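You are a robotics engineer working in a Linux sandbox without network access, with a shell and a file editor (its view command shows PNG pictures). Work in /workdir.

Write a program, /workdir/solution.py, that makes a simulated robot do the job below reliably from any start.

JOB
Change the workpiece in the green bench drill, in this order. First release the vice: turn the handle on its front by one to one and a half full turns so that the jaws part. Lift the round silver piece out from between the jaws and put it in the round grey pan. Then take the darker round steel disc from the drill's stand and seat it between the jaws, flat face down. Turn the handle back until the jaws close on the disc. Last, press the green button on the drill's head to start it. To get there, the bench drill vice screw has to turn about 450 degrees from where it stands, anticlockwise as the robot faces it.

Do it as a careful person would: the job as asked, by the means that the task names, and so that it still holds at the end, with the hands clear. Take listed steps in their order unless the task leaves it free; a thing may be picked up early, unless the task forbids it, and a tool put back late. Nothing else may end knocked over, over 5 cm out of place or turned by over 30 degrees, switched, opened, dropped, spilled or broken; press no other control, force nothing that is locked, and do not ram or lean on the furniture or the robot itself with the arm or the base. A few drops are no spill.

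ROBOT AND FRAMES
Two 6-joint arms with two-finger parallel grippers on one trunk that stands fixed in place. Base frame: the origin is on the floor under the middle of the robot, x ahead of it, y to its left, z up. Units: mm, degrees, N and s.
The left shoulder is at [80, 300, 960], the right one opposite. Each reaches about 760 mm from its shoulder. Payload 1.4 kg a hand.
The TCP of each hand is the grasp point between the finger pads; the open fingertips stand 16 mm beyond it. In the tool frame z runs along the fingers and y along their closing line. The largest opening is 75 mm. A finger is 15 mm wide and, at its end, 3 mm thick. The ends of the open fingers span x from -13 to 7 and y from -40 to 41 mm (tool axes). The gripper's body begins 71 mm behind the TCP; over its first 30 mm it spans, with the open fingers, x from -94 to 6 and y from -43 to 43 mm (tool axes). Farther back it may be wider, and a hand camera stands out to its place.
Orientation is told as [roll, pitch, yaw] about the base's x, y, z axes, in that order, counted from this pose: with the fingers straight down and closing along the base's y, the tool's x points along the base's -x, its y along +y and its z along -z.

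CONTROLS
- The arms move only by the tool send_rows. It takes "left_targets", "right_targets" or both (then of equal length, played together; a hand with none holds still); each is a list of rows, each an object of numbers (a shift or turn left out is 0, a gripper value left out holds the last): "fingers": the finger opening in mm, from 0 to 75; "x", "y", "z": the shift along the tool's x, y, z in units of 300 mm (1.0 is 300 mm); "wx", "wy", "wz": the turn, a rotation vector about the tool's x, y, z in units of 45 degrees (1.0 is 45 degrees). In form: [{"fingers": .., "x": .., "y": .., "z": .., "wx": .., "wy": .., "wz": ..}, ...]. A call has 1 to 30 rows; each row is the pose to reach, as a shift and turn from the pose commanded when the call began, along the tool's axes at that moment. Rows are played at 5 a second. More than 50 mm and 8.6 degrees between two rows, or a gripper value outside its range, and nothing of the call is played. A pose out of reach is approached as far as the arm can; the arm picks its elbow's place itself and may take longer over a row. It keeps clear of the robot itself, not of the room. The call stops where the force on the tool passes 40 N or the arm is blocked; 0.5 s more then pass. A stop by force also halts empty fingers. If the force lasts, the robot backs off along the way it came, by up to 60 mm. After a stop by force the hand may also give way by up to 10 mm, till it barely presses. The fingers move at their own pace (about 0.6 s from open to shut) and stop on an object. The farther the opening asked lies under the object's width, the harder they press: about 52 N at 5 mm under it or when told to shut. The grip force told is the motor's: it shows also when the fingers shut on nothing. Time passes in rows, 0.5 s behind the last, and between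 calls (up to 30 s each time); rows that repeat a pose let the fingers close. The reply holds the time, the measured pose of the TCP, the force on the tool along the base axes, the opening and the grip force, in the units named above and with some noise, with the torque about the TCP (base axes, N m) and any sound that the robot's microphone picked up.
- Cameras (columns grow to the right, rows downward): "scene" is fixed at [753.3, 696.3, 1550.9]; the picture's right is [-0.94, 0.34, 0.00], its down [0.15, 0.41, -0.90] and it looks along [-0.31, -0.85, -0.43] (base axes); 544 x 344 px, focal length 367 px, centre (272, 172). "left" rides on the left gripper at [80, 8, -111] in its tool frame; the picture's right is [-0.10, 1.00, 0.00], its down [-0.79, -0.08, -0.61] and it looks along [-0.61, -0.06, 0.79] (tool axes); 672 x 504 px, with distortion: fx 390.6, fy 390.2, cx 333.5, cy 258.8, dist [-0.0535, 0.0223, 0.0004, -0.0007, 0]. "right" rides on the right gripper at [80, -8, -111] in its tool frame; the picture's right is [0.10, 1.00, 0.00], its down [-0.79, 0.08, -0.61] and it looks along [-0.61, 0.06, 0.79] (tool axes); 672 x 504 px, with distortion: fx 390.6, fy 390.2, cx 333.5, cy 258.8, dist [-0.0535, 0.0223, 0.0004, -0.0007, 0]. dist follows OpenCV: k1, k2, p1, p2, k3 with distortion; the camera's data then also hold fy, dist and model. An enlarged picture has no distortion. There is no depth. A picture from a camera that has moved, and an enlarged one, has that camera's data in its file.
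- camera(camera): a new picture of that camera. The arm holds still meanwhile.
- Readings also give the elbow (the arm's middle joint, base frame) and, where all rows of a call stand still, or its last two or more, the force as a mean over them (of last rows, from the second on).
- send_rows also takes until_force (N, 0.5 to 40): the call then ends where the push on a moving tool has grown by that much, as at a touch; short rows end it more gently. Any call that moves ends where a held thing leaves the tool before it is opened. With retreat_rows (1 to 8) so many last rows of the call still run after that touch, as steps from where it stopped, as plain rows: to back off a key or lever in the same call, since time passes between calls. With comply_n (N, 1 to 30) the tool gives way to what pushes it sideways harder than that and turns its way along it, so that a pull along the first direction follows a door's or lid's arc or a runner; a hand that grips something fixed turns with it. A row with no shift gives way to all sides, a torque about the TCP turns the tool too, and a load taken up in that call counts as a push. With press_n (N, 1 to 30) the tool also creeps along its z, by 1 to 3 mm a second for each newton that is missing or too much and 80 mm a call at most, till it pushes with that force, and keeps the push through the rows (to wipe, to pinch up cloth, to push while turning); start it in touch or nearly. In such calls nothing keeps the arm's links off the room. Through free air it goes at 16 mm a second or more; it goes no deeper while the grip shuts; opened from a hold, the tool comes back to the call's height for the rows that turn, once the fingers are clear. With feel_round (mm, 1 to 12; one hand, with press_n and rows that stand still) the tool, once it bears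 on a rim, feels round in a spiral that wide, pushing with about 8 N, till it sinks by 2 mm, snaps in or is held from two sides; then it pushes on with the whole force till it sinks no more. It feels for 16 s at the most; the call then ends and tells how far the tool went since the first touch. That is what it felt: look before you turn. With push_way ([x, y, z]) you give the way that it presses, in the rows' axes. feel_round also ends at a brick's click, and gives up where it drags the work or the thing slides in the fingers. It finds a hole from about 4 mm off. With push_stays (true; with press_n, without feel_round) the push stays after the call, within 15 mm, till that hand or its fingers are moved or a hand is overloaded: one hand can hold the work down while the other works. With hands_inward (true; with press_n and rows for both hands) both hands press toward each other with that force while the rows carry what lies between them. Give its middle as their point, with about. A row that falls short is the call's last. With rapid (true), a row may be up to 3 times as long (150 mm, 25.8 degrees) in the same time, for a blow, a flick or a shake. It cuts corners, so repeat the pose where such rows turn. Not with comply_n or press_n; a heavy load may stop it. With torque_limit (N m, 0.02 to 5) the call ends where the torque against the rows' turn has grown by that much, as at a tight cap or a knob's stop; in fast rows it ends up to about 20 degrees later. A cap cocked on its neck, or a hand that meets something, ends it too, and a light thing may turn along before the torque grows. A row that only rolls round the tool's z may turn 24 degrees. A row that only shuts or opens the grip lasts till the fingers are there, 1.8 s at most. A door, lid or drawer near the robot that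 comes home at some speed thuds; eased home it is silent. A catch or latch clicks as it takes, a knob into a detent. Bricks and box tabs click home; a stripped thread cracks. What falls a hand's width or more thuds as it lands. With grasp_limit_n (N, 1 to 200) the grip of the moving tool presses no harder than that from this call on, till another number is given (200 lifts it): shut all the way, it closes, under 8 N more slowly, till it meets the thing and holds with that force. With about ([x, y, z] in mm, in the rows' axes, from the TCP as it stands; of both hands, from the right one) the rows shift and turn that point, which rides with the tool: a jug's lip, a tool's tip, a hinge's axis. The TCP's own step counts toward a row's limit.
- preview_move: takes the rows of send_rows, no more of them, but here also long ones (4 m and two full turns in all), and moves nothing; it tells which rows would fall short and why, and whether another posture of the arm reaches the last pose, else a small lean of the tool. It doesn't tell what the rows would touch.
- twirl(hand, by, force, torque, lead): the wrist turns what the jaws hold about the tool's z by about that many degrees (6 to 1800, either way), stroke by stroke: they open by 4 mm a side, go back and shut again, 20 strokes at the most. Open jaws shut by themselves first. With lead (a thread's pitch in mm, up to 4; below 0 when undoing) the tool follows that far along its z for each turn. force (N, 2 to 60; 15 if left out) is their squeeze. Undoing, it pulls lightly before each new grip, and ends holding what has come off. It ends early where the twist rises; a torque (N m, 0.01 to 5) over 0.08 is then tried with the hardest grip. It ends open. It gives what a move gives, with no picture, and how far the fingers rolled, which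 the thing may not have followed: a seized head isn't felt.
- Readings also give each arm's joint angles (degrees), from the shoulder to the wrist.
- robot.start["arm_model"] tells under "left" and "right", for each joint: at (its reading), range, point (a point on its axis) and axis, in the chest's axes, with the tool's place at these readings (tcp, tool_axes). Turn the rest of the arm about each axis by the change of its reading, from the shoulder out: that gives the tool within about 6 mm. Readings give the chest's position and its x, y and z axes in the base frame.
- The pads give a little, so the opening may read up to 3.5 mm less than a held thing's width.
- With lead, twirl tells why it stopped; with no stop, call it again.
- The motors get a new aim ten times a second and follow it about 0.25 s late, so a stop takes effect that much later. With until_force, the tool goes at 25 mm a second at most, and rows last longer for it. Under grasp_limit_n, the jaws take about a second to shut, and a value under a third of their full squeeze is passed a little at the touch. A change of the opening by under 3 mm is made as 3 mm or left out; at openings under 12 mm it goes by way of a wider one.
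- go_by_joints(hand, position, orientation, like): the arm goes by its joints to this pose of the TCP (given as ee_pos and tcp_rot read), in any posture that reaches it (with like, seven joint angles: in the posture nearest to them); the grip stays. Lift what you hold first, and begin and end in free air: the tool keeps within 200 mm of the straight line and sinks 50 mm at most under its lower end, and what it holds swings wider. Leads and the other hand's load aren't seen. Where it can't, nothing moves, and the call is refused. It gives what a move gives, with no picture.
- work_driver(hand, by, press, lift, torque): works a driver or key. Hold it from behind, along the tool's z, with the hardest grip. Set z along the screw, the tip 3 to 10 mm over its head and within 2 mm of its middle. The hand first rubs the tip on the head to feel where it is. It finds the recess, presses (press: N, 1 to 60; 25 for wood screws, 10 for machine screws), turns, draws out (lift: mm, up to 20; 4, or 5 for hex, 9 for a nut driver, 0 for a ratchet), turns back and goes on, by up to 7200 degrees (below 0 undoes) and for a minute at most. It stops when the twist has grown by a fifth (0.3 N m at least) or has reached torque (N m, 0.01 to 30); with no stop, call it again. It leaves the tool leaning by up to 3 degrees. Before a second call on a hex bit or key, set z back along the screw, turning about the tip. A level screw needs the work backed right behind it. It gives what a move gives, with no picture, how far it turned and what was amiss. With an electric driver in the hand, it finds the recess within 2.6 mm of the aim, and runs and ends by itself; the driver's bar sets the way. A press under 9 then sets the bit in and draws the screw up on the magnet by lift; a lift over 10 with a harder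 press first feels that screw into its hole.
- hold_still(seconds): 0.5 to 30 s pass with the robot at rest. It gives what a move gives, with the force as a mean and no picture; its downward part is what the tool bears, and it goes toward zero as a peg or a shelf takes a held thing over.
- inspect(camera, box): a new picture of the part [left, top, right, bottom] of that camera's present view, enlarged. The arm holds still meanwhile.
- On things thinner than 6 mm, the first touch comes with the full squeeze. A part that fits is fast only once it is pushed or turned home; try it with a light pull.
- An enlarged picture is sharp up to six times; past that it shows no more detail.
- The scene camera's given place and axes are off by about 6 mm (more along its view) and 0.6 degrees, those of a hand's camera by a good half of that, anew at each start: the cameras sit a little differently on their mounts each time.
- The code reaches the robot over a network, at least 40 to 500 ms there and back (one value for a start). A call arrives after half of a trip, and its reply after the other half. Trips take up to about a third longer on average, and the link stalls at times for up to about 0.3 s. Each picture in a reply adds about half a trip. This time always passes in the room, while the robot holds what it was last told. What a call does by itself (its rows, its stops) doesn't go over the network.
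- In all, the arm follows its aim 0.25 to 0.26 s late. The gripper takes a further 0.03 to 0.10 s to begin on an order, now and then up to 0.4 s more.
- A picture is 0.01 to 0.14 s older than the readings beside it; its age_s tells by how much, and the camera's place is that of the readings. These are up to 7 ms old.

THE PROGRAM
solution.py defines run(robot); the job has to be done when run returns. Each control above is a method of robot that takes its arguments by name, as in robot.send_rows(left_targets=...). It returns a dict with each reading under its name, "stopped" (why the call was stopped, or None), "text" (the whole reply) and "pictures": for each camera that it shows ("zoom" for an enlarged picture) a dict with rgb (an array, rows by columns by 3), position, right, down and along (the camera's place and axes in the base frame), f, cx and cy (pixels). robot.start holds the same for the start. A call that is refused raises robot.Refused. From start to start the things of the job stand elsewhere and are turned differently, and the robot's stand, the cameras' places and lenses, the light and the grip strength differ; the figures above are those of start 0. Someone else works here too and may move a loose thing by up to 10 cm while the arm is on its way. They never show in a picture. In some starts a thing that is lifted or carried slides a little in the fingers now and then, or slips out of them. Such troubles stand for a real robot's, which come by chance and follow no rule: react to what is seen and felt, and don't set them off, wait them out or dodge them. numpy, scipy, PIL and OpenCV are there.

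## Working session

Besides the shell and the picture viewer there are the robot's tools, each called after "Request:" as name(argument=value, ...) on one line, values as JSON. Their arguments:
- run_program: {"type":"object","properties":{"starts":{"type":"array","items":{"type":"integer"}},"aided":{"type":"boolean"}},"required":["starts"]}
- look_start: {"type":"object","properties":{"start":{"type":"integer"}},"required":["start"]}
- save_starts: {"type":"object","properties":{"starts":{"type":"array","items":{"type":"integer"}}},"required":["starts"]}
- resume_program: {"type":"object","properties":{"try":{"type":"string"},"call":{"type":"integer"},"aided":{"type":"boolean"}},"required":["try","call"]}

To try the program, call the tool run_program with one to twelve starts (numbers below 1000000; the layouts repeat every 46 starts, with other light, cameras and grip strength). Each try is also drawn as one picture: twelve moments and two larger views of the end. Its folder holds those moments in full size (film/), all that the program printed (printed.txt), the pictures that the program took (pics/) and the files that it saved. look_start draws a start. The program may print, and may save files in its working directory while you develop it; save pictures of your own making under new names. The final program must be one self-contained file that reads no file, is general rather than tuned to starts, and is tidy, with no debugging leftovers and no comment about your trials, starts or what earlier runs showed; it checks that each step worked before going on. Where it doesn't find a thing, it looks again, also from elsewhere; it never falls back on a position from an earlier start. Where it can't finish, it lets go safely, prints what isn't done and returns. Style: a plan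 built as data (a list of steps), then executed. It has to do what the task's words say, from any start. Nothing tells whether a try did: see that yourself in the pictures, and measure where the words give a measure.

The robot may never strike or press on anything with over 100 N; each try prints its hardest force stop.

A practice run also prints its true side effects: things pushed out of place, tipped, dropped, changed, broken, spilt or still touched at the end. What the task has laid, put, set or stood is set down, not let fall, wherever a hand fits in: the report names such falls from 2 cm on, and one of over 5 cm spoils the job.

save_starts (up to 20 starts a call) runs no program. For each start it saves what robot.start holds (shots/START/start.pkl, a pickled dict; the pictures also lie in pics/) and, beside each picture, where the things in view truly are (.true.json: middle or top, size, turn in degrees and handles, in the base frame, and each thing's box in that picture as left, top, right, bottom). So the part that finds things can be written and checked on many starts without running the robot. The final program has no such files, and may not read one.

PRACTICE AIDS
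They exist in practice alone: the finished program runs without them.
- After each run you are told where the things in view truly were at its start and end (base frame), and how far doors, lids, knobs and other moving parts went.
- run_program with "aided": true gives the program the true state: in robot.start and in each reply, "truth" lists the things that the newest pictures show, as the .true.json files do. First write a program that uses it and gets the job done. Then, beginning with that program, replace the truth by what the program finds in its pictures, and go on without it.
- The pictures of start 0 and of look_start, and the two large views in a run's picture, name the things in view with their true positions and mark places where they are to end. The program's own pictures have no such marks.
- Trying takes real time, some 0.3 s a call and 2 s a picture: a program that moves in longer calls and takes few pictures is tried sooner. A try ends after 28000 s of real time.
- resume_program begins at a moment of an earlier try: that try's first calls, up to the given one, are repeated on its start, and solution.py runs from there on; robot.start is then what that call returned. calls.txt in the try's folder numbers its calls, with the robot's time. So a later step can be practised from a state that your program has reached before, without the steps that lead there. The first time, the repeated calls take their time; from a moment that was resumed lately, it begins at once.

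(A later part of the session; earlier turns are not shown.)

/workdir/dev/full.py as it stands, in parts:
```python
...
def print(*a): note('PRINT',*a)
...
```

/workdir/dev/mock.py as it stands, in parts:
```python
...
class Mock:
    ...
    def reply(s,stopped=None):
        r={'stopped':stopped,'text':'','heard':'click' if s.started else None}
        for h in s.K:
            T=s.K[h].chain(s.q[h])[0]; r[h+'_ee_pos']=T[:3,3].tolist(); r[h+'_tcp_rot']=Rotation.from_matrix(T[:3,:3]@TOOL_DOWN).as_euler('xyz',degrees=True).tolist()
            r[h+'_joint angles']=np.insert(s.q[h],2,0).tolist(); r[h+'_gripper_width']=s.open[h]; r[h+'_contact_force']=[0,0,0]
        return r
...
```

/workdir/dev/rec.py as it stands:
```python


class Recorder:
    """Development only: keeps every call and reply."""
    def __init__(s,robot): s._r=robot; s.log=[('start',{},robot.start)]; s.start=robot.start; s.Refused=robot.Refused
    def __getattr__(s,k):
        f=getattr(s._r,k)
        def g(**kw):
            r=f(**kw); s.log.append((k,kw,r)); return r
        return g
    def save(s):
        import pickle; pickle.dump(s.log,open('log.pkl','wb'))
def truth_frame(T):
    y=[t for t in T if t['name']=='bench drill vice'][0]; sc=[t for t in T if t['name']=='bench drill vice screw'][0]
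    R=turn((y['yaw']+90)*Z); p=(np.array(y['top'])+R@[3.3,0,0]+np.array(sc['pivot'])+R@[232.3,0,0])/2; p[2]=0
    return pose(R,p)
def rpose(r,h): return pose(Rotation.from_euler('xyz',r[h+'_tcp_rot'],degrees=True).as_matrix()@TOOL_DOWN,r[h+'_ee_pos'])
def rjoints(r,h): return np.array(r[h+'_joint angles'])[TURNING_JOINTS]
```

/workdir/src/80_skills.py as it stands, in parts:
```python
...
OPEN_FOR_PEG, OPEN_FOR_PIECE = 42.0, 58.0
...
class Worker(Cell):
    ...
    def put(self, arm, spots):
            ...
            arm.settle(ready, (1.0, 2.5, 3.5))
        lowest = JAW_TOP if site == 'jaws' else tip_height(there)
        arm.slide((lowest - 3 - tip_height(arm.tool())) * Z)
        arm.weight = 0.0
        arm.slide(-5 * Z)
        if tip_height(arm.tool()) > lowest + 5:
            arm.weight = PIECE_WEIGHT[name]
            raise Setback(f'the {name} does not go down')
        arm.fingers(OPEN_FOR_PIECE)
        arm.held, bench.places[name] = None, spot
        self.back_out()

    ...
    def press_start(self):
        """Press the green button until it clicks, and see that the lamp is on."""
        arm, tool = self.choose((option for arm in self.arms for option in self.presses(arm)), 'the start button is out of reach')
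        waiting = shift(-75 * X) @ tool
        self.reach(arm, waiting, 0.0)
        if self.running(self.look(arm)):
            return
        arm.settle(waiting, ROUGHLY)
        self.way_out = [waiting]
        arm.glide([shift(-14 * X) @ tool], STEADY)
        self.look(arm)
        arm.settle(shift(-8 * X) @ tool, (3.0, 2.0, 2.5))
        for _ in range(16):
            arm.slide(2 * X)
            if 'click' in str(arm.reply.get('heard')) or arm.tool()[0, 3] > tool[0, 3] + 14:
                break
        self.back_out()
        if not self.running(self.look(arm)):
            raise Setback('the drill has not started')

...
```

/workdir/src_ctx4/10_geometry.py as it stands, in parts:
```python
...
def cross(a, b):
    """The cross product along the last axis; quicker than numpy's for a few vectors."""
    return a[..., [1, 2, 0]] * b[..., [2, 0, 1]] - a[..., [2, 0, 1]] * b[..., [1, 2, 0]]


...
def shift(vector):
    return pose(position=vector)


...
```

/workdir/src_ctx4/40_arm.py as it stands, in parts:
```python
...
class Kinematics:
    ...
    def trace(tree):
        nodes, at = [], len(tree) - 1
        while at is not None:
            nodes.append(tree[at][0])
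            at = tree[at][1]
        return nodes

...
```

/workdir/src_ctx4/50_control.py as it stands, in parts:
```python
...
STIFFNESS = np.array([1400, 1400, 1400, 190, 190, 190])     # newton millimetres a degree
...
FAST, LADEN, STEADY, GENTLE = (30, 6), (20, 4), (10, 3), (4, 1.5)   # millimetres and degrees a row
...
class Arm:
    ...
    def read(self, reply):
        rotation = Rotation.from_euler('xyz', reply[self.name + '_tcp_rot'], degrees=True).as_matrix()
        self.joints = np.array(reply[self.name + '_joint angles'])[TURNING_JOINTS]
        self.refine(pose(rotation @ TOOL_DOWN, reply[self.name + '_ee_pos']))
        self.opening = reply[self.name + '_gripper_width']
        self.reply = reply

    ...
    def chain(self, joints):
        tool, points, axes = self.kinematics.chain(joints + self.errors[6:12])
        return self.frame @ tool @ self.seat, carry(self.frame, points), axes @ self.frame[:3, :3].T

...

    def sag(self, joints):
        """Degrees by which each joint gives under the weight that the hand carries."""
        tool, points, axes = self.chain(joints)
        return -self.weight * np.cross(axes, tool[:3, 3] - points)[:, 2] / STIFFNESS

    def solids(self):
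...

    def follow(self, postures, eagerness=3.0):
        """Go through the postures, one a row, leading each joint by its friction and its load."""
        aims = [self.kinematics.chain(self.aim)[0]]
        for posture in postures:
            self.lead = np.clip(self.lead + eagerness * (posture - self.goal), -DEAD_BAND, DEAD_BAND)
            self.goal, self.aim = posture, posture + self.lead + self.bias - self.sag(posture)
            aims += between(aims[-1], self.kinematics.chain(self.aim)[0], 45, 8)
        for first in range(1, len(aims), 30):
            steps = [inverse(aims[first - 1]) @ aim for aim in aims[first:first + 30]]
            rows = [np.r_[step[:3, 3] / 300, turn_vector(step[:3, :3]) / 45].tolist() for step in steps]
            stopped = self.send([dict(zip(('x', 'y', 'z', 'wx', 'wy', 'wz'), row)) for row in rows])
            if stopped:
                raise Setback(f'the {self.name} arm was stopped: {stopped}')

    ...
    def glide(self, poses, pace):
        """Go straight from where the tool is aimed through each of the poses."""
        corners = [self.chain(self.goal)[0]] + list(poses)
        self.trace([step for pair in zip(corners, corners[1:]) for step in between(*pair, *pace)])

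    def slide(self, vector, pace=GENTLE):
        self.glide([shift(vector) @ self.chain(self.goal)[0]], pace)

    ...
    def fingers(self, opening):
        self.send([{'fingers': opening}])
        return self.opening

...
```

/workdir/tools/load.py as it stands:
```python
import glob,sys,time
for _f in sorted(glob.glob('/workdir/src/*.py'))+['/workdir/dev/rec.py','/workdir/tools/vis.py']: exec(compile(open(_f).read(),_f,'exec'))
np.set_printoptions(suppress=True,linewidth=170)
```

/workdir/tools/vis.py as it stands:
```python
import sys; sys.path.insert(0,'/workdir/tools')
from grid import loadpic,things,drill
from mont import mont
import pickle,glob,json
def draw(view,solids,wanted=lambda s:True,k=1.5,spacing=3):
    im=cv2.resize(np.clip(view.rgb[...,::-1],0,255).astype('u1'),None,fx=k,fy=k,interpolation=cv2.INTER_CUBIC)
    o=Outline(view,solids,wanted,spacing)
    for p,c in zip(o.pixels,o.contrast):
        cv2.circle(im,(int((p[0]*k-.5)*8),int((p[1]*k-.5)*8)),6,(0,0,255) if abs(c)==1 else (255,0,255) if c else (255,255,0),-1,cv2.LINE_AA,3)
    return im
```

View /workdir/runs/018_start19/film.png

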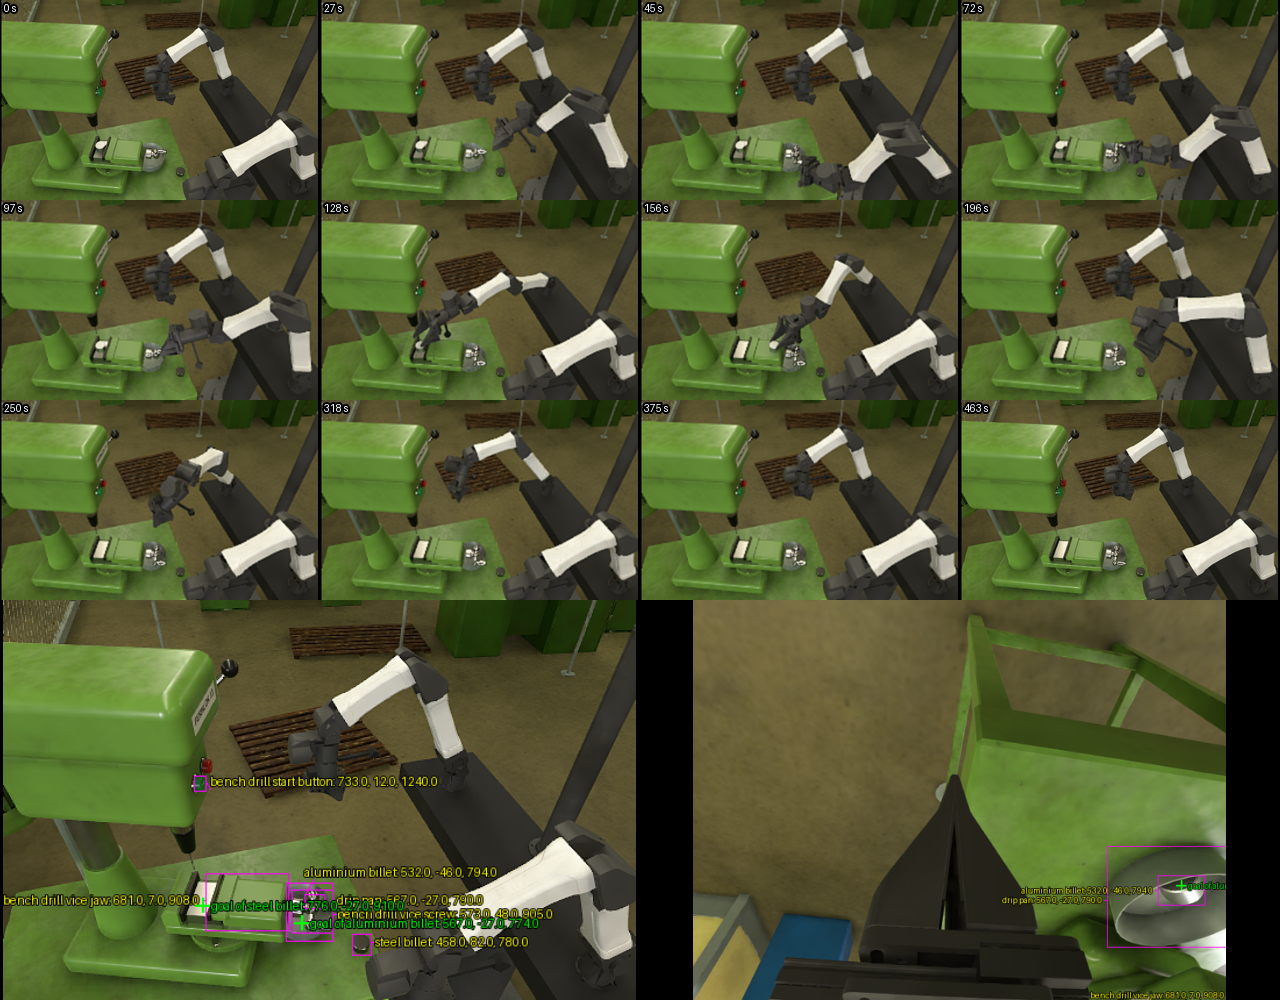

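```bash
cd /workdir; cat tools/looks.py | head -40; cat > /tmp/a.py <<'E'
import pickle,sys
L=pickle.load(open(f'/workdir/runs/{sys.argv[1]}/log.pkl','rb'))
for n in map(int,sys.argv[2:]):
    k,kw,r=L[n-1]; rows=kw.get('left_targets') or kw.get('right_targets') or []
    print(n,k,len(rows),r['t'],[ (round(x.get('x',0)*300),round(x.get('y',0)*300),round(x.get('z',0)*300)) for x in rows][:12]); h='left' if 'left_targets' in kw else 'right'
    print('   ',r[h+'_ee_pos'],r[h+'_gripper_width'],r[h+'_grip_force'],r[h+'_contact_force'],r.get('heard'),[(t['name'][:9],t['centre'],t['tilt']) for t in r['truth'] if 'billet' in t['name']])
E
python /tmp/a.py 018_start19 101 102 103 105 106
```

```text
exec(open('/workdir/tools/load.py').read())
def load_looks(run):
    L=pickle.load(open(glob.glob(f'/workdir/runs/{run}*/looks.pkl')[0],'rb'))
    for l in L:
        v=View.__new__(View); v.rgb=cv2.imdecode(l['rgb'],1).astype('f4'); v.focal=l['focal']; v.middle=l['middle']; v.size=np.array(v.rgb.shape[1::-1])
        b=Bench(); b.crank=l['crank']; b.crank_at_start=l['crank0']; b.places=dict(l['places'])
        l['view']=v; l['bench']=b; l['sight']=Sight(v,l['to_camera'],moved(hand_solids(l['opening']),l['mount']))
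    return L
def show(l,k=1.,over=True,truth=False,box=None):
    b=l['bench']; S=b.solids()
    if truth:
        S=b.solids(without=set(TOPS))+[TOPS[n].moved(shift(t[0])) for n,t in l['truth'].items() if t is not None]
    S=l['sight'].scene(S)
    if l['held']: S=S+[Solid(l['held'][0],'shiny',l['held'][1]).moved(l['mount'])]
    im=draw(l['view'],S,(lambda s:s.name not in('stand','feed lever','motor','post','palm')) if over else (lambda s:False),k,5)
    return im if box is None else im[int(box[1]*k):int(box[3]*k),int(box[0]*k):int(box[2]*k)]
if __name__=='__main__' and len(sys.argv)>2 and sys.argv[0].endswith('looks.py'):
    L=load_looks(sys.argv[1]); a=sys.argv[2:]; flags=[x for x in a if x.startswith('-')]; idx=[int(x) for x in a if not x.startswith('-')]
    k=1. if len(idx)<=4 else .7
    mont([show(L[i],k,'-n' not in flags,'-t' in flags) for i in idx],'/workdir/v/a.png',2 if len(idx)<=4 else 3,1,idx)
101 send_rows 1 181.7 [(0, 0, 0)]
    [640.1, 16.2, 951.7] 39.0 54.8 [0.6, 0.6, 0.0] None [('aluminium', [645.0, 22.0, 943.0], 0), ('steel bil', [458.0, 82.0, 780.0], 0)]
102 send_rows 3 183.1 [(-11, 0, -4), (-8, 0, -2), (-11, 1, -4)]
    [639.5, 15.6, 958.2] 39.0 55.1 [-9.0, -5.9, -4.2] None [('aluminium', [645.0, 20.0, 949.0], 0), ('steel bil', [458.0, 82.0, 780.0], 0)]
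103 send_rows 7 185.3 [(-9, 1, -16), (-8, 1, -25), (-8, 1, -35), (-8, 1, -44), (-7, 1, -54), (-7, 1, -63), (-6, 1, -73)]
    [588.7, -7.9, 1001.8] 39.0 54.7 [7.3, 3.9, 1.5] None [('aluminium', [595.0, -3.0, 993.0], 0), ('steel bil', [458.0, 82.0, 780.0], 0)]
105 send_rows 16 188.8 [(-16, -1, -16), (-29, 0, -31), (-43, 0, -46), (-47, 1, -51), (-24, -8, -31), (-7, -17, -23), (11, -26, -15), (29, -34, -9), (47, -43, -3), (66, -51, 2), (85, -59, 6), (105, -67, 9)]
    [582.6, -31.3, 1039.3] 0.0 39.6 [0.1, -0.1, 0.2] thud, thud, thud [('aluminium', [532.0, -46.0, 794.0], 90), ('steel bil', [458.0, 82.0, 780.0], 0)]
106 send_rows 1 189.8 [(0, 0, 0)]
    [582.6, -31.2, 1039.2] 0.0 39.7 [-1.0, 0.8, 0.3] None [('aluminium', [532.0, -46.0, 794.0], 90), ('steel bil', [458.0, 82.0, 780.0], 0)]
```

```bash
cd /workdir; p(){ awk -F'[][]' -v a=$2 -v b=$3 '$2>=a && $2<=b' runs/$1/trace.txt | cut -c1-${4:-200}; }; p 018_start39 284 312 170; echo;  grep -h "choose" runs/018_start39/trace.txt | tail -8
```

```text
[284] look#52 left sup 0.4 381 nudge [ 0.4  1.   0.  -0.2 -0.2  0.2] tool [-322.4   34.9  887.6]
[284] crank -243.15 true -242.6 (0.31, 82, array([ 1.4, -0.6,  0.9,  0.1]))
[284] PRINT done: close the jaws on the disc
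[284] choose right ndarray
[285]   follow 22 miss [-4.1 -2.3  1.1] dq [-0.4  0.  -0.1  1.  -0.3 -1.3] F [-0.6  0.9 -3.7]
[286] fingers 0.0 -> 0.0 tool [ -45.9 -294.3  882.3] F [0.9 0.8 1.5]
[287]   follow 24 miss [ 9.   2.1 -3.4] dq [-0.9 -1.1 -0.3  6.7  2.1  6. ] F [ 3.1 -6.4 -2.6]
[288] look#53 right sup 0.65 218 nudge [-0.9 -1.2  3.2  0.1 -0.2  0. ] tool [-145.1   16.1 1230.1]
[289]   follow 1 miss [ 2.  -0.9  1.9] dq [-0.1  0.3 -1.1  0.3  0.5  0.3] F [ 4.8 -7.6 -3.3]
[289] settle True [ 3.5 -0.2  1.5]
[290]   follow 6 miss [-1.6  0.5 -5.8] dq [ 0.2 -0.   1.5 -1.3 -0.3 -1.3] F [-0.   0.2 -0.8]
[291] look#54 right sup 0.46 162 nudge [-1.  -1.2  0.5 -0.1 -0.1 -0.1] tool [ -92.7   15.6 1229.6]
[292]   follow 1 miss [-1.3 -0.8  2.6] dq [ 0.1  0.  -0.3 -0.4 -0.1 -0.7] F [-1.4  1.5 -0.9]
[293]   follow 1 miss [ 0.5 -0.3  0.8] dq [-0.1 -0.2  0.3 -0.  -0.2 -0. ] F [ 0.5 -5.5 -2.2]
[293] settle True [-0.8 -0.7  1.2]
[294]   follow 1 miss [-0.5 -0.2  0.2] dq [ 0.1  0.1 -0.2 -0.1  0.2 -0.1] F [ 1.1 -6.6 -2.2]
[295]   follow 1 miss [-0.4  1.3 -1.7] dq [ 0.   0.3 -0.5  0.8  0.4  0.7] F [-1.4  2.1  0. ]
[296]   follow 1 miss [-1.1  1.5 -1.8] dq [ 0.1  0.5 -0.8  0.5  0.5  0.5] F [-2.4  5.6  0.8]
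[297]   follow 1 miss [-1.7  1.7 -1.9] dq [ 0.2  0.5 -0.8  0.6  0.4  0.3] F [ 0.7 -7.  -3.1]
[298]   follow 1 miss [-3.5  1.7 -1.5] dq [ 0.4  0.6 -1.1  0.7  0.6  0.1] F [-2.1  3.4 -0.6]
[299]   follow 1 miss [-5.2  2.  -1.4] dq [ 0.5  0.6 -1.   0.5  0.5  0.1] F [-2.2  3.5  0.3]
[300]   follow 1 miss [-6.9  3.  -0.9] dq [ 0.7  0.7 -1.2  0.5  0.3  0.1] F [-3.6  3.3  0.1]
[301]   follow 1 miss [-8.5  3.8 -1.1] dq [ 0.8  0.8 -1.3  0.5  0.2  0.2] F [-3.4  4.8  0.1]
[302]   follow 1 miss [-10.2   4.   -1. ] dq [ 1.   0.7 -1.   0.4  0.1  0.4] F [-3.9  5.4  1.3]
[303]   follow 1 miss [-11.9   4.2  -1.3] dq [ 1.1  0.8 -1.1  0.1  0.2  0.1] F [-4.7  5.4  1.6]
[304]   follow 1 miss [-13.7   4.3  -1.2] dq [ 1.3  0.8 -1.1 -0.1  0.2 -0.2] F [-4.3  4.2  1.8]
[305]   follow 1 miss [-15.5   4.6  -0.9] dq [ 1.5  0.8 -1.  -0.2  0.1 -0.2] F [-4.2  6.   1.2]
[306]   follow 1 miss [-17.3   5.5  -0.8] dq [ 1.7  1.  -1.3 -0.2  0.  -0.3] F [-4.5  2.3 -0.5]
[307]   follow 1 miss [-19.    6.   -0.7] dq [ 1.8  1.  -1.3 -0.2  0.  -0.2] F [-4.5  1.5 -0.7]
[308]   follow 1 miss [-21.1   6.4  -0.6] dq [ 2.   1.1 -1.4 -0.4  0.1 -0.4] F [-6.5  3.3  0.5]
[309]   follow 1 miss [-22.5   7.   -0.3] dq [ 2.1  1.1 -1.4 -0.1 -0.1 -0.1] F [-6.4  5.9  0.9]
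[310]   follow 10 miss [ 0.5 -0.7  2.5] dq [-0.  -0.3 -0.4  1.   0.4  1.3] F [ 4.3 -9.4 -2.8]
[311] look#55 right sup 0.66 234 nudge [ 1.   1.2 -0.9  0.   0.2  0.1] tool [-148.6   13.3 1237.7]
[311] PRINT setback: the drill has not started
[312] choose right ndarray

[272] choose left int64 int64 -171.4
[284] choose right ndarray
[312] choose right ndarray
[338] choose right ndarray
[364] choose right ndarray
[389] choose right ndarray
[415] choose right ndarray
[440] choose right ndarray
```

```bash
cd /workdir; p(){ awk -F'[][]' -v a=$2 -v b=$3 '$2>=a && $2<=b' runs/$1/trace.txt | cut -c1-${4:-200}; }; p 018_start39 183 192 150; echo; p 018_start17 185 193 150; echo; p 018_start31 163 177 150
```

```text
[183]   follow 1 miss [-0.7  0.2  0.3] dq [ 0.1 -0.1 -0.1  0.4  0.1 -0.1] F [ 0.6 -0.8  0.3] 39.2 (array([ -3.3,   0.7, 940. ]), 1) believed [ -3.6   
[183] settle True [-0.1  0.2  1.8]
[184] look#39 right sup 0.42 556 nudge [-0.4 -0.3 -0.4  0.1 -0.2  0. ] tool [ -3.6  -4.2 956.3]
[184] settle True [-0.1  0.3  2.3]
[185]   follow 5 miss [-1.1 -0.5 -0.3] dq [ 0.1 -0.   0.6 -1.  -0.  -0. ] F [-0.4 -1.9  0.7] 39.2 (array([ -3.7,  -0.2, 921. ]), 1) believed [ -4.7  -
[186]   follow 2 miss [-1.4 -0.2  3.6] dq [ 0.1 -0.4  0.7 -1.4  0.1  0. ] F [-0.7 -3.   0.9] 39.0 (array([ -3.3,   0.7, 921. ]), 1) believed [ -4.9   
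[187] fingers 58.0 -> 41.9 tool [ -4.4  -4.1 938. ] F [ 0.5 -1.5  0.5]
[188]    TEXT ['stopped in row 6 (right hand): the force on the tool passed its limit at 48 N (the readings are from after the stop); the commanded po
[188] PRINT setback: the right arm was stopped: stopped in row 6 (right hand): the force on the tool passed its limit at 48 N (the readings are from a
[189] choose right [ 5.4 13.3 87.2 30.9 83.2 -6.2]
[190]    TEXT ['stopped in row 3 (right hand): the force on the tool passed its limit at 64 N (the readings are from after the stop); the commanded po
[190] PRINT setback: the right arm was stopped: stopped in row 3 (right hand): the force on the tool passed its limit at 64 N (the readings are from a
[192]   follow 19 miss [-7.9 -7.5  1.6] dq [ 0.2  1.1 -1.1  3.5 -0.9 -0.1] F [-1.7 -3.6 -1.2]

[185]   follow 1 miss [0.1 0.  2. ] dq [-0.  -0.2  0.1 -0.1 -0.1 -0.1] F [-0.4 -1.1 -4.2] 39.2 (array([ -3.7,  -2.1, 939. ]), 1) believed [ -3.7   0.2
[185] settle True [-0.2  0.1  0.3]
[186]   follow 6 miss [0.2 0.1 4. ] dq [-0.1 -0.4  0.1 -0.1 -0.3 -0. ] F [-0.6  1.9  1. ] 39.2 (array([ -4.6,  -2.4, 923. ]), 2) believed [ -3.5   0.1
[187]   follow 2 miss [-0.3 -0.9  3.8] dq [ 0.  -0.2 -0.1 -0.4  0.   0.1] F [-0.4  6.5  3.3] 39.2 (array([ -4.3,  -3.4, 919. ]), 2) believed [ -3.9  -
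[188] fingers 58.0 -> 42.0 tool [ -3.2   2.  937.1] F [ 0.5  0.8 -0.8]
[189]    TEXT ['stopped in row 6 (left hand): the force on the tool passed its limit at 48 N (the readings are from after the stop); the commanded pos
[189] PRINT setback: the left arm was stopped: stopped in row 6 (left hand): the force on the tool passed its limit at 48 N (the readings are from aft
[190] choose left [20.  23.2 75.8 35.6 97.6  5.6]
[191]    TEXT ['stopped in row 3 (left hand): the force on the tool passed its limit at 40 N (the readings are from after the stop); the commanded pos
[191] PRINT setback: the left arm was stopped: stopped in row 3 (left hand): the force on the tool passed its limit at 40 N (the readings are from aft
[193]   follow 19 miss [ 1.   7.5 -4.7] dq [-0.2  2.1 -1.3  2.6  0.8 -0.1] F [-2.7  6.9 -0.4]

[163] look#37 left sup 0.46 553 nudge [ 0.3  0.  -0.   0.  -0.   0. ] tool [ -3.8   4.4 957.8]
[163] settle True [-0.2 -0.5  2.6]
[164]   follow 6 miss [ 1.3 -0.8  0.6] dq [-0.2  0.4  0.  -1.1 -0.3  0. ] F [ 0.9 -3.7 -0.7] 39.3 (array([ -3.4,  -3. , 921. ]), 3) believed [ -2.2  -
[165]   follow 2 miss [ 1.7 -1.   3.7] dq [-0.2  0.2  0.1 -1.6 -0.1  0.1] F [-0.3  1.4  4.5] 39.3 (array([ -3.,  -4., 920.]), 3) believed [ -1.9  -1.9
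[166] fingers 58.0 -> 41.7 tool [ -3.2   3.4 936.4] F [-0.2  0.4  4.1]
[167]    TEXT ['stopped in row 6 (left hand): the force on the tool passed its limit at 50 N (the readings are from after the stop); the commanded pos
[167] PRINT setback: the left arm was stopped: stopped in row 6 (left hand): the force on the tool passed its limit at 50 N (the readings are from aft
[168] choose left [  9.8  -4.  107.7  31.1  92.3  -2.5]
[169]   follow 13 miss [1.3 5.1 2. ] dq [-0.5 -1.5  1.2 -0.3 -0.5 -0.5] F [ 0.6  0.9 -2.4]
[170] look#38 left sup 0.44 680 nudge [ 0.  -0.8 -0.5  0.3  0.6 -0.1] tool [ -32.7  132.4 1025.1]
[170] search steel disc [(0.46, [-4.7, -1.1, 910.0]), (-0.03, [0.8, 5.1, 910.0])] true (array([ -4.3,  -3.4, 910. ]), 0)
[170] PRINT done: seat the steel disc between the jaws
[170] choose right int64 int64 -123.8
[171]   follow 8 miss [-0.9  1.2 -1. ] dq [ 0.1  0.1  0.1  0.2  0.  -0.3] F [-2.7  6.1 -0.6]
[172] fingers 42.0 -> 42.0 tool [-559.5   -6.7  884.9] F [ 0.5 -0.4  0.3]
[173]   follow 22 miss [ 2.   2.  -0.2] dq [ 0.1 -0.4 -0.3  1.1 -0.6  0.3] F [ 2.4 -4.3 -3.7]
[174] look#39 right sup 0.43 449 nudge [ 1.5  0.1 -0.4 -0.  -0.1  0.1] tool [-317.3   52.7  904.9]
[174] crank 467.58 true 467.4 None
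[174] choose right [ 30.   27.9  64.6  61.6  78.2 -14.9]
[175]   follow 20 miss [ 1.3  0.6 -2.6] dq [ 0.   0.2  0.3 -0.4 -0.5 -0.5] F [-0.5 -0.4  3.3]
[176] look#40 right sup 0.37 357 nudge [-0.2 -0.5  0.9  0.   0.1  0.1] tool [-303.8   32.3 1010.8]
[176] crank 468.1 true 467.4 (0.44, 67, array([ 0.5, -0.2, -0.6, -0.1]))
[176] PRINT setback: the handle is not where it should be
[177] choose right int64 int64 -123.8
```

```bash
cd /workdir; cat tools/load.py; cat > /tmp/b.py <<'E'
exec(open('/workdir/tools/load.py').read())
import re
for run in sorted(glob.glob('/workdir/runs/018_*'))+['/workdir/runs/017_start0','/workdir/runs/017_start8']:
    T=open(run+'/trace.txt').read().split('\n'); i=[k for k,l in enumerate(T) if 'done: close the jaws' in l]
    if not i: continue
    T=T[i[0]:]; s=[k for k,l in enumerate(T) if 'settle' in l][1]; fl=[]
    for l in T[s+1:]:
        if 'follow 1 ' in l: fl.append(l)
        elif 'follow' in l: break
    print(run[-12:],T[1][-14:-8],len(fl),fl[-1][16:] if fl else None)
E
python /tmp/b.py
```

```text
import glob,sys,time
for _f in sorted(glob.glob('/workdir/src/*.py'))+['/workdir/dev/rec.py','/workdir/tools/vis.py']: exec(compile(open(_f).read(),_f,'exec'))
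np.set_printoptions(suppress=True,linewidth=170)
s/018_start1 e left 10  miss [-8.1 -4.3  0. ] dq [ 1.2 -0.1 -0.6  1.3  1.3 -0.6] F [-7.1  1.7 -0.1]
/018_start13 e left 6  miss [-1.4  1.1 -0. ] dq [-0.1 -0.4  0.7 -0.3  0.  -0. ] F [-11.3   0.3  -4. ]
/018_start14 e left 8  miss [-5.6 -1.4  0.9] dq [ 0.7 -0.3 -0.2  1.   0.9 -0. ] F [-6.4  1.4 -1.1]
/018_start17  right 11  miss [-9.9 -9.6  8. ] dq [-1.  -0.3 -0.3 -0.5  0.7  0.2] F [-12.9   6.8  -3.7]
/018_start21 e left 6  miss [-0.2  0.5  1. ] dq [-0.1 -0.1 -0.2  0.5 -0.2 -0.2] F [-11.3   2.8  -4.2]
/018_start28  right 9  miss [-7.5  4.3  2.6] dq [ 0.9 -0.5  0.4 -0.2  0.9 -0.3] F [-15.7 -10.4  -5.3]
/018_start31  right 5  miss [-0.8 -0.2  2.3] dq [-0.2 -0.1 -0.6  0.8 -0.5  0.2] F [-14.1   7.1  -4. ]
/018_start34 e left 6  miss [-1.4 -1.1  0.5] dq [ 0.2 -0.4  0.5  0.1  0.2  0. ] F [-15.9   2.   -4. ]
/018_start39  right 16  miss [-22.5   7.   -0.3] dq [ 2.1  1.1 -1.4 -0.1 -0.1 -0.1] F [-6.4  5.9  0.9]
s/018_start5 e left 9  miss [-5.7 -0.8  0.3] dq [ 0.3 -1.1  0.2  2.4  0.4 -0.1] F [-16.5   1.3  -5.2]
s/018_start7  right 11  miss [-9.8  8.2  7.6] dq [ 0.9 -0.6  0.2 -0.7 -0.6 -0.3] F [-10.6  -5.6  -3.1]
s/017_start0 e left 0 None
s/017_start8  right 0 None
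```

```bash
cd /workdir; python tools/looks.py 018_start39 53 54 57 60
```

```text
(no output)
```

View /workdir/v/a.png

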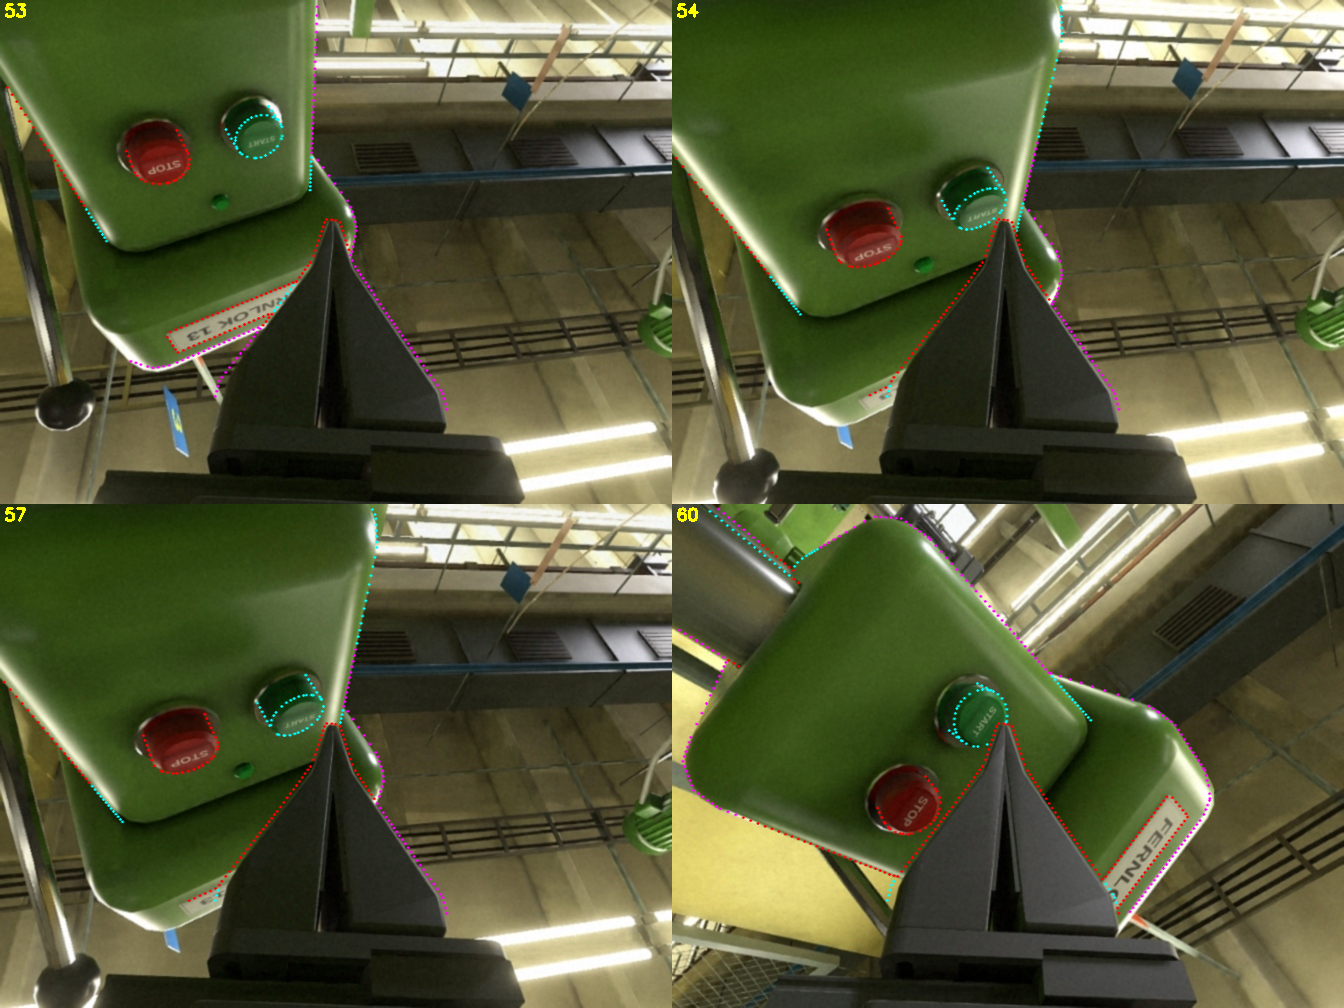

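```bash
cd /workdir; python - <<'E'
def sub(p,a,b):
    s=open(p).read(); assert s.count(a)==1,(p,a,s.count(a)); open(p,'w').write(s.replace(a,b))
p='src/50_control.py'
sub(p,'''    def sag(self, joints):
        """Degrees by which each joint gives under the weight that the hand carries."""
        tool, points, axes = self.chain(joints)
        return -self.weight * np.cross(axes, tool[:3, 3] - points)[:, 2] / STIFFNESS
''','''    def sag(self, joints, push=0.0):
        """Degrees by which each joint gives under the weight that the hand carries and the push that it gives."""
        tool, points, axes = self.chain(joints)
        return -np.cross(axes, tool[:3, 3] - points) @ (self.weight * Z + push) / STIFFNESS
''')
sub(p,"def follow(self, postures, eagerness=3.0):","def follow(self, postures, eagerness=3.0, push=0.0):")
sub(p,"self.bias - self.sag(posture)","self.bias - self.sag(posture, push)")
p='src/80_skills.py'
sub(p,'''        for _ in range(16):
            arm.slide(2 * X)
            if 'click' in str(arm.reply.get('heard')) or arm.tool()[0, 3] > tool[0, 3] + 14:
                break
''','''        arm.glide([shift(2 * X) @ tool], GENTLE)
        for force in range(2, 32, 2):
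            astray = np.abs(arm.tool()[:3, 3] - tool[:3, 3]).max() > 11
            if astray or 'click' in str(arm.reply.get('heard')):
                break
            arm.follow([arm.goal], push=force * X)
''')
sub(p,'''        arm.fingers(OPEN_FOR_PIECE)
        arm.held, bench.places[name] = None, spot
''','''        arm.fingers(arm.opening + 3.3 if site == 'jaws' else OPEN_FOR_PIECE)
        arm.held, bench.places[name] = None, spot
''')
E
cat src/30_vision.py
```

```text
# ---------------------------------------------------------------- pictures

UNPAINTED = 0.6                         # the weight of an edge that green paint does not bear out
GRAZING = 0.17                          # the sine of the least angle under which a flat top can be made out


def sample(image, pixels):
    """Interpolated values of an image at pixel positions of shape (rows, columns, 2)."""
    places = (pixels - 0.5).astype(np.float32)
    return cv2.remap(image, places[..., 0], places[..., 1], cv2.INTER_LINEAR, borderMode=cv2.BORDER_REPLICATE)


def greenness(rgb):
    """Near 1 on the machine's green paint and near 0 on everything else."""
    red, green, blue = np.moveaxis(rgb, -1, 0)
    return np.clip(((green - 0.7 * red - 0.3 * blue) / (green + 12) - 0.07) / 0.13, 0, 1)


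class View:
    """A picture without distortion, and the pose that its camera reports."""

    def __init__(self, picture):
        self.focal = np.array([picture['f'], picture.get('fy', picture['f'])])
        self.middle = np.array([picture['cx'], picture['cy']])
        rgb = np.ascontiguousarray(picture['rgb'])
        if picture.get('dist') is not None:
            matrix = np.array([[self.focal[0], 0, self.middle[0]], [0, self.focal[1], self.middle[1]], [0, 0, 1]])
            rgb = cv2.undistort(rgb, matrix, np.asarray(picture['dist'], float))
        self.rgb = cv2.GaussianBlur(rgb.astype(np.float32), (0, 0), 0.7)
        self.size = np.array(rgb.shape[1::-1])
        axes = np.c_[picture['right'], picture['down'], picture['along']]
        self.pose = pose(Rotation.from_matrix(axes).as_matrix(), picture['position'])

    def project(self, points):
        """Pixels of points given in the camera's frame."""
        return self.middle + self.focal * points[..., :2] / np.maximum(points[..., 2:], 1e-3)

    def rays(self, pixels):
        return unit(np.c_[(pixels - self.middle) / self.focal, np.ones(len(pixels))])

    def holds(self, pixels, border=3):
        return ((pixels > border) & (pixels < self.size - border)).all(-1)

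    def edge_field(self, blur):
        """Per pixel: the direction of its edge (as a doubled angle) and the slope of its greenness."""
        dx, dy = (cv2.Sobel(self.rgb, -1, *order) / (8 * self.rgb.mean(2, keepdims=True) + 160) for order in ((1, 0), (0, 1)))
        doubled = np.dstack([(dx * dx - dy * dy).sum(2), 2 * (dx * dy).sum(2)])
        doubled /= np.linalg.norm(doubled, axis=2, keepdims=True) + 0.05 ** 2
        green = greenness(cv2.GaussianBlur(self.rgb, (0, 0), 0.8))
        slope = np.dstack([cv2.Sobel(green, -1, 1, 0), cv2.Sobel(green, -1, 0, 1)]) / 2
        field = cv2.GaussianBlur(np.dstack([doubled, slope]), (0, 0), blur)
        field[[0, -1]] = field[:, [0, -1]] = 0
        return field


class Outline:
    """Points on the visible edges of solids that are given in a camera's frame."""

    def __init__(self, view, solids, wanted, spacing=5.0):
        rows = [np.zeros((0, 4))]
        for number, solid in enumerate(solids):
            if not wanted(solid):
                continue
            facing = (solid.planes[:, 3] > 0)[solid.sides]
            chosen = (facing[:, 0] != facing[:, 1]) | (facing.all(1) & solid.sharp & (solid.finish != 'shiny'))
            edges = solid.edges[chosen]
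            ends = solid.points[edges]
            length = np.linalg.norm(ends[:, 0] - ends[:, 1], axis=1)
            direction = (ends[:, 0] - ends[:, 1]) / length[:, None]
            seen = length * np.linalg.norm(np.cross(direction, unit(ends.mean(1))), axis=1)
            steps = np.cumsum(seen * view.focal[0] / np.maximum(ends[..., 2].mean(1), 60) / spacing)
            marks = np.arange(0.5, steps[-1] if len(steps) else 0)
            which = np.searchsorted(steps, marks)
            begins = np.r_[0, steps][which]
            rows.append(np.c_[np.full(len(marks), number), edges[which], (marks - begins) / (steps[which] - begins)])
        rows = np.concatenate(rows)
        self.owner, self.ends, self.share = rows[:, 0].astype(int), rows[:, 1:3].astype(int), rows[:, 3:]
        points = self.points(solids)
        self.pixels = view.project(points)
        along = view.project(self.points(solids, 1e-3)) - self.pixels + 1e-12
        self.normals = unit(along[:, ::-1] * (1, -1))
        self.keep((points[:, 2] > 30) & view.holds(self.pixels))
        distance = np.linalg.norm(self.points(solids), axis=1)
        met = [cast(solids, np.zeros(3), view.rays(self.pixels + side * self.normals)) for side in (-1.2, 1.2)]
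        slack = 1.0 + 6 * distance / view.focal[0]
        own = [index == self.owner for index, _ in met]
        hidden = [~mine & (depth < distance - slack) for mine, (_, depth) in zip(own, met)]
        paint = np.array([float(solid.finish == 'green') for solid in solids] + [0.5])
        self.contrast = paint[met[1][0]] - paint[met[0][0]]
        names = np.array([solid.name for solid in solids] + [''])
        seam = (met[0][0] != met[1][0]) & (names[met[0][0]] == names[met[1][0]])
        self.keep((own[0] | own[1]) & ~hidden[0] & ~hidden[1] & ~seam)

    def keep(self, mask):
        for name, values in list(vars(self).items()):
            setattr(self, name, values[mask])

    def points(self, solids, further=0.0):
        every = np.concatenate([solid.points for solid in solids])
        first = np.cumsum([0] + [len(solid.points) for solid in solids])[self.owner]
        share = self.share + further
        return every[first + self.ends[:, 0]] * (1 - share) + every[first + self.ends[:, 1]] * share

    def scores(self, view, field, solids, motions):
        """How well the outline lies on the picture's edges after each of the motions."""
        across, down = self.normals.T
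        pattern = np.c_[across ** 2 - down ** 2, 2 * across * down, self.contrast[:, None] * self.normals]
        points = np.c_[self.points(solids), np.ones(len(pattern))].astype(np.float32)
        return np.concatenate([
            sample(field, view.project(points @ batch[:, :3].transpose(0, 2, 1))).reshape(len(batch), -1) @ pattern.ravel()
            for batch in np.array_split(np.asarray(motions, np.float32), len(motions) // 500 + 1)])

    def matches(self, view, reach, count=4):
        """The picture's best edges along each normal: their offsets in pixels and their strengths."""
        offsets = np.arange(-reach - 3.0, reach + 4.0)
        line = self.pixels[:, None] + offsets[:, None] * self.normals[:, None]
        along = self.normals[:, None, ::-1] * (1, -1)
        colour = np.mean([sample(view.rgb, line + side * along) for side in (-1.5, 0, 1.5)], axis=0)
        level = colour.mean(2)
        slope = np.linalg.norm(colour[:, 2:] - colour[:, :-2], axis=2) / (level[:, 2:] + level[:, :-2] + 40)
        green = greenness(colour)
        step = (green[:, 6:] + green[:, 5:-1] - green[:, 1:-5] - green[:, :-6]) / 2
        before, middle, after = slope[:, 1:-3], slope[:, 2:-2], slope[:, 3:-1]
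        sign = self.contrast[:, None]
        agree = np.clip(step * np.sign(sign) / 0.5, -1, 1)
        gate = np.where(sign == 0, UNPAINTED, np.where(abs(sign) == 1, 0.2 + 0.8 * agree, 0.5 + 0.5 * agree)).clip(0.03)
        strength = middle ** 2 / (middle ** 2 + 0.07 ** 2) * gate * (middle >= before) * (middle > after)
        strength *= view.holds(line[:, 3:-3])
        place = offsets[3:-3] + 0.5 * (after - before) / np.maximum(2 * middle - before - after, 1e-6)
        best = np.argsort(-strength, axis=1)[:, :count]
        return np.take_along_axis(place, best, 1).clip(-reach, reach), np.take_along_axis(strength, best, 1)


Fit = collections.namedtuple('Fit', 'values covariance support count')


def align(views, build, wanted, spread, start=None, reaches=(12, 6, 3)):
    """Adjust parameters until the model's edges lie on those of the pictures.

    build(parameters) gives, for each view, the solids in that camera's frame; spread is how far
    each parameter may be from zero, or their covariance. The result tells what share of
    how many outline points the pictures bear out.
    """
    values = np.zeros(len(spread)) if start is None else np.array(start, float)
    prior = np.linalg.inv(spread if np.ndim(spread) == 2 else np.diag(np.square(spread)))
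    for reach in reaches:
        scenes = build(values)
        outlines = [Outline(view, solids, wanted) for view, solids in zip(views, scenes)]
        seen = [number for number, outline in enumerate(outlines) if len(outline.owner)]
        if not seen:
            return Fit(values, np.linalg.inv(prior), 0.0, 0)
        found = [outlines[n].matches(views[n], reach) for n in seen]
        offsets, strengths = (np.concatenate(part) for part in zip(*found))
        columns = []
        for step in np.eye(len(values)) * 0.01:
            changed = build(values + step)
            columns.append(np.concatenate([
                ((views[n].project(outlines[n].points(changed[n])) - outlines[n].pixels) * outlines[n].normals).sum(1)
                for n in seen]) / 0.01)
        jacobian, change = np.array(columns).T, np.zeros(len(values))
        for width in np.geomspace(reach / 2, max(reach / 8, 0.8), 12):
            misses = offsets - (jacobian @ change)[:, None]
            weights = strengths * np.exp(-0.5 * (misses / width) ** 2)
            weights /= weights.sum(1, keepdims=True) + 0.15
            trust = 0.25 / max(width, 1.0) ** 2
            information = trust * (jacobian.T * weights.sum(1)) @ jacobian + prior
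            pull = trust * jacobian.T @ (weights * misses).sum(1) - prior @ (values + change)
            change += np.linalg.solve(information, pull)
        values = values + change
    support = (strengths * np.exp(-0.5 * (misses / 1.2) ** 2)).max(1).mean()
    return Fit(values, np.linalg.inv(information), float(support), len(offsets))


def best_apart(places, scores, distance, count):
    """The highest-scoring places that lie at least the distance apart, as indices."""
    scores, chosen = np.array(scores, float), []
    while len(chosen) < count and np.isfinite(scores).any():
        chosen.append(int(scores.argmax()))
        scores[np.linalg.norm(places - places[chosen[-1]], axis=1) < distance] = -np.inf
    return chosen


def grid(*axes):
    return np.stack(np.meshgrid(*axes, indexing='ij'), -1).reshape(-1, len(axes))


def shifts(vectors):
    matrices = np.tile(np.eye(4), (len(vectors), 1, 1))
    matrices[:, :3, 3] = vectors
    return matrices


def is_matched(solid):
    return solid.name in MATCHED


def find_drill(view, robot_solids):
    """Where the drill stands in a picture of the whole scene: (fit, pose in the base frame), best first."""
    to_camera, field = inverse(view.pose), view.edge_field(1.8)
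    machine = DRILL + SLIDING_JAW + [STAND]
    offsets = grid(np.arange(-144, 150, 12), np.arange(-144, 150, 12), [0])
    motions = shifts(offsets @ to_camera[:3, :3].T)
    places, scores = [], []
    for x, y, yaw in grid((550, 850), (-300, 0, 300), np.arange(-105, 106, 5)):
        solids = moved(machine, to_camera @ pose(turn(yaw * Z), (x, y, 0)))
        outline = Outline(view, solids, lambda solid: True, 7)
        if len(outline.owner):
            places.append(offsets + (x, y, yaw))
            scores.append(outline.scores(view, field, solids, motions))
    places, found = np.concatenate(places), []
    blockers = moved(robot_solids, to_camera)
    for x, y, yaw in places[best_apart(places * (1, 1, 5), np.concatenate(scores), 40, 6)]:
        def stance(values):
            return pose(turn((yaw + values[8]) * Z), (x + values[6], y + values[7], 0))

        fit = align([view], lambda values: [moved(machine, nudge(values) @ to_camera @ stance(values)) + blockers],
                    lambda solid: is_matched(solid) or solid.name == 'stand', SCENE_ERROR + [20, 20, 4], None, (8, 6, 4, 3))
        found.append((fit, stance(fit.values)))
    return sorted(found, key=lambda entry: -(entry[0].support - 0.15) * entry[0].count)


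def lock_on(view, solids, blockers, wanted, spread, random, frame=np.eye(4)):
    """Fit the small motion, told in a frame, that brings solids from where they are expected to where they are seen."""
    def build(values):
        return [moved(solids, frame @ nudge(values) @ inverse(frame)) + blockers]

    scene = solids + blockers
    outline = Outline(view, scene, wanted, 8)
    starts = [np.zeros(6)]
    if len(outline.owner) > 10:
        guesses = random.multivariate_normal(np.zeros(6), 1.5 * spread, 10000)
        motions = shifts(guesses[:, :3])
        motions[:, :3, :3] = Rotation.from_rotvec(guesses[:, 3:], degrees=True).as_matrix()
        starts.append(guesses[outline.scores(view, view.edge_field(3), scene, frame @ motions @ inverse(frame)).argmax()])
    fits = [align([view], build, wanted, spread, start, (12, 7, 4, 3)) for start in starts]
    return max(fits, key=lambda fit: fit.support - 0.001 * fit.values @ np.linalg.solve(spread, fit.values))


class Sight:
    """A view whose camera has a known place in the drill's frame; sure if the view itself bears that out."""

    def __init__(self, view, to_camera, blockers, sure=True):
        self.view, self.to_camera, self.blockers, self.sure = view, to_camera, blockers, sure

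    def eye(self):
        return inverse(self.to_camera)[:3, 3]

    def scene(self, solids):
        return moved(solids, self.to_camera) + self.blockers

    def fit(self, build, others, spread, reaches=(8, 5, 3)):
        """Align the solids that build(values) gives, in the drill's frame, among the others."""
        rest, names = self.scene(others), {solid.name for solid in build(np.zeros(len(spread)))}
        return align([self.view], lambda values: [moved(build(values), self.to_camera) + rest],
                     lambda solid: solid.name in names, spread, None, reaches)

    def face(self, top, others):
        """Pixels spread over a round top, and which of them are in plain view, from high enough above it."""
        points = carry(self.to_camera, lathe(top.centre, Z, [(0, share * top.radius) for share in (0.25, 0.55, 0.8)], 16))
        pixels, rays = self.view.project(points), unit(points)
        plain = cast(self.scene([top] + others), np.zeros(3), rays)[0] == 0
        return pixels, plain & self.view.holds(pixels) & (rays @ self.to_camera[:3, 2] < -GRAZING)

    def merit(self, top, others):
        """How much the picture shows a round top: an edge all round, and a smooth face that is not green."""
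        view, scene = self.view, self.scene([top] + others)
        pixels, plain = self.face(top, others)
        outline = Outline(view, scene, lambda solid: solid is scene[0], 3)
        if plain.mean() < 0.25 or len(outline.owner) < 8:
            return 0.0
        outline.contrast[:] = 0
        offsets, strengths = outline.matches(view, 4)
        edge = (strengths * np.exp(-0.5 * (offsets / 1.5) ** 2)).max(1).mean() / UNPAINTED
        rough = np.linalg.norm(sample(view.edge_field(1.0), pixels[None, plain])[..., :2], axis=2).mean()
        return float((edge - rough) * (1 - greenness(sample(view.rgb, pixels[None, plain])).mean()) * min(1, 0.35 + plain.mean()))

    def search(self, top, others, places, count=6):
        """The likeliest of the places for a thing with a round top, each refined: [(merit, place)], best first."""
        view, rest = self.view, self.scene(others)
        seen = carry(self.to_camera, places + top.centre)
        inside = view.holds(view.project(seen), -20) & (seen[:, 2] > 60) & (unit(seen) @ self.to_camera[:3, 2] < -GRAZING)
        if not inside.any():
            return []
        places, seen = places[inside], seen[inside]
        scale = view.focal[0] / np.median(seen[:, 2])
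        field, scores = view.edge_field(float(np.clip(1.5 * scale, 1.0, 4.0))), np.full(len(places), -np.inf)
        spacing = float(np.clip(top.radius * scale / 10, 1.5, 6))
        _, cell = np.unique(places // 40, axis=0, return_inverse=True)
        for members in (np.flatnonzero(cell.ravel() == number) for number in range(cell.max() + 1)):
            middle = places[members].mean(0)
            solids = [top.moved(self.to_camera @ shift(middle))]
            outline = Outline(view, solids, lambda _: True, spacing)
            if len(outline.owner) > 8:
                outline.contrast *= 2
                motions = shifts((places[members] - middle) @ self.to_camera[:3, :3].T)
                scores[members] = outline.scores(view, field, solids, motions) / (len(outline.owner) + 10)
        marks = lathe(np.zeros(3), Z, [(0, 0.8 * top.radius)], 4) @ self.to_camera[:3, :3].T
        depths = np.array([cast(rest, np.zeros(3), unit(seen + mark))[1] for mark in marks])
        scores[(depths < np.linalg.norm(seen, axis=1) - top.radius).all(0)] = -np.inf
        found = []
        for place in places[best_apart(places, scores, 12, count)]:
            fit = self.fit(lambda values: [top.moved(shift(place + (*values, 0)))], others, [5, 5],
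                           np.clip(np.array([5, 3, 2]) * scale, 3, 14).round())
            place = place + (*fit.values, 0)
            found.append((self.merit(top.moved(shift(place)), others), place))
        return sorted(found, key=lambda entry: -entry[0])
```

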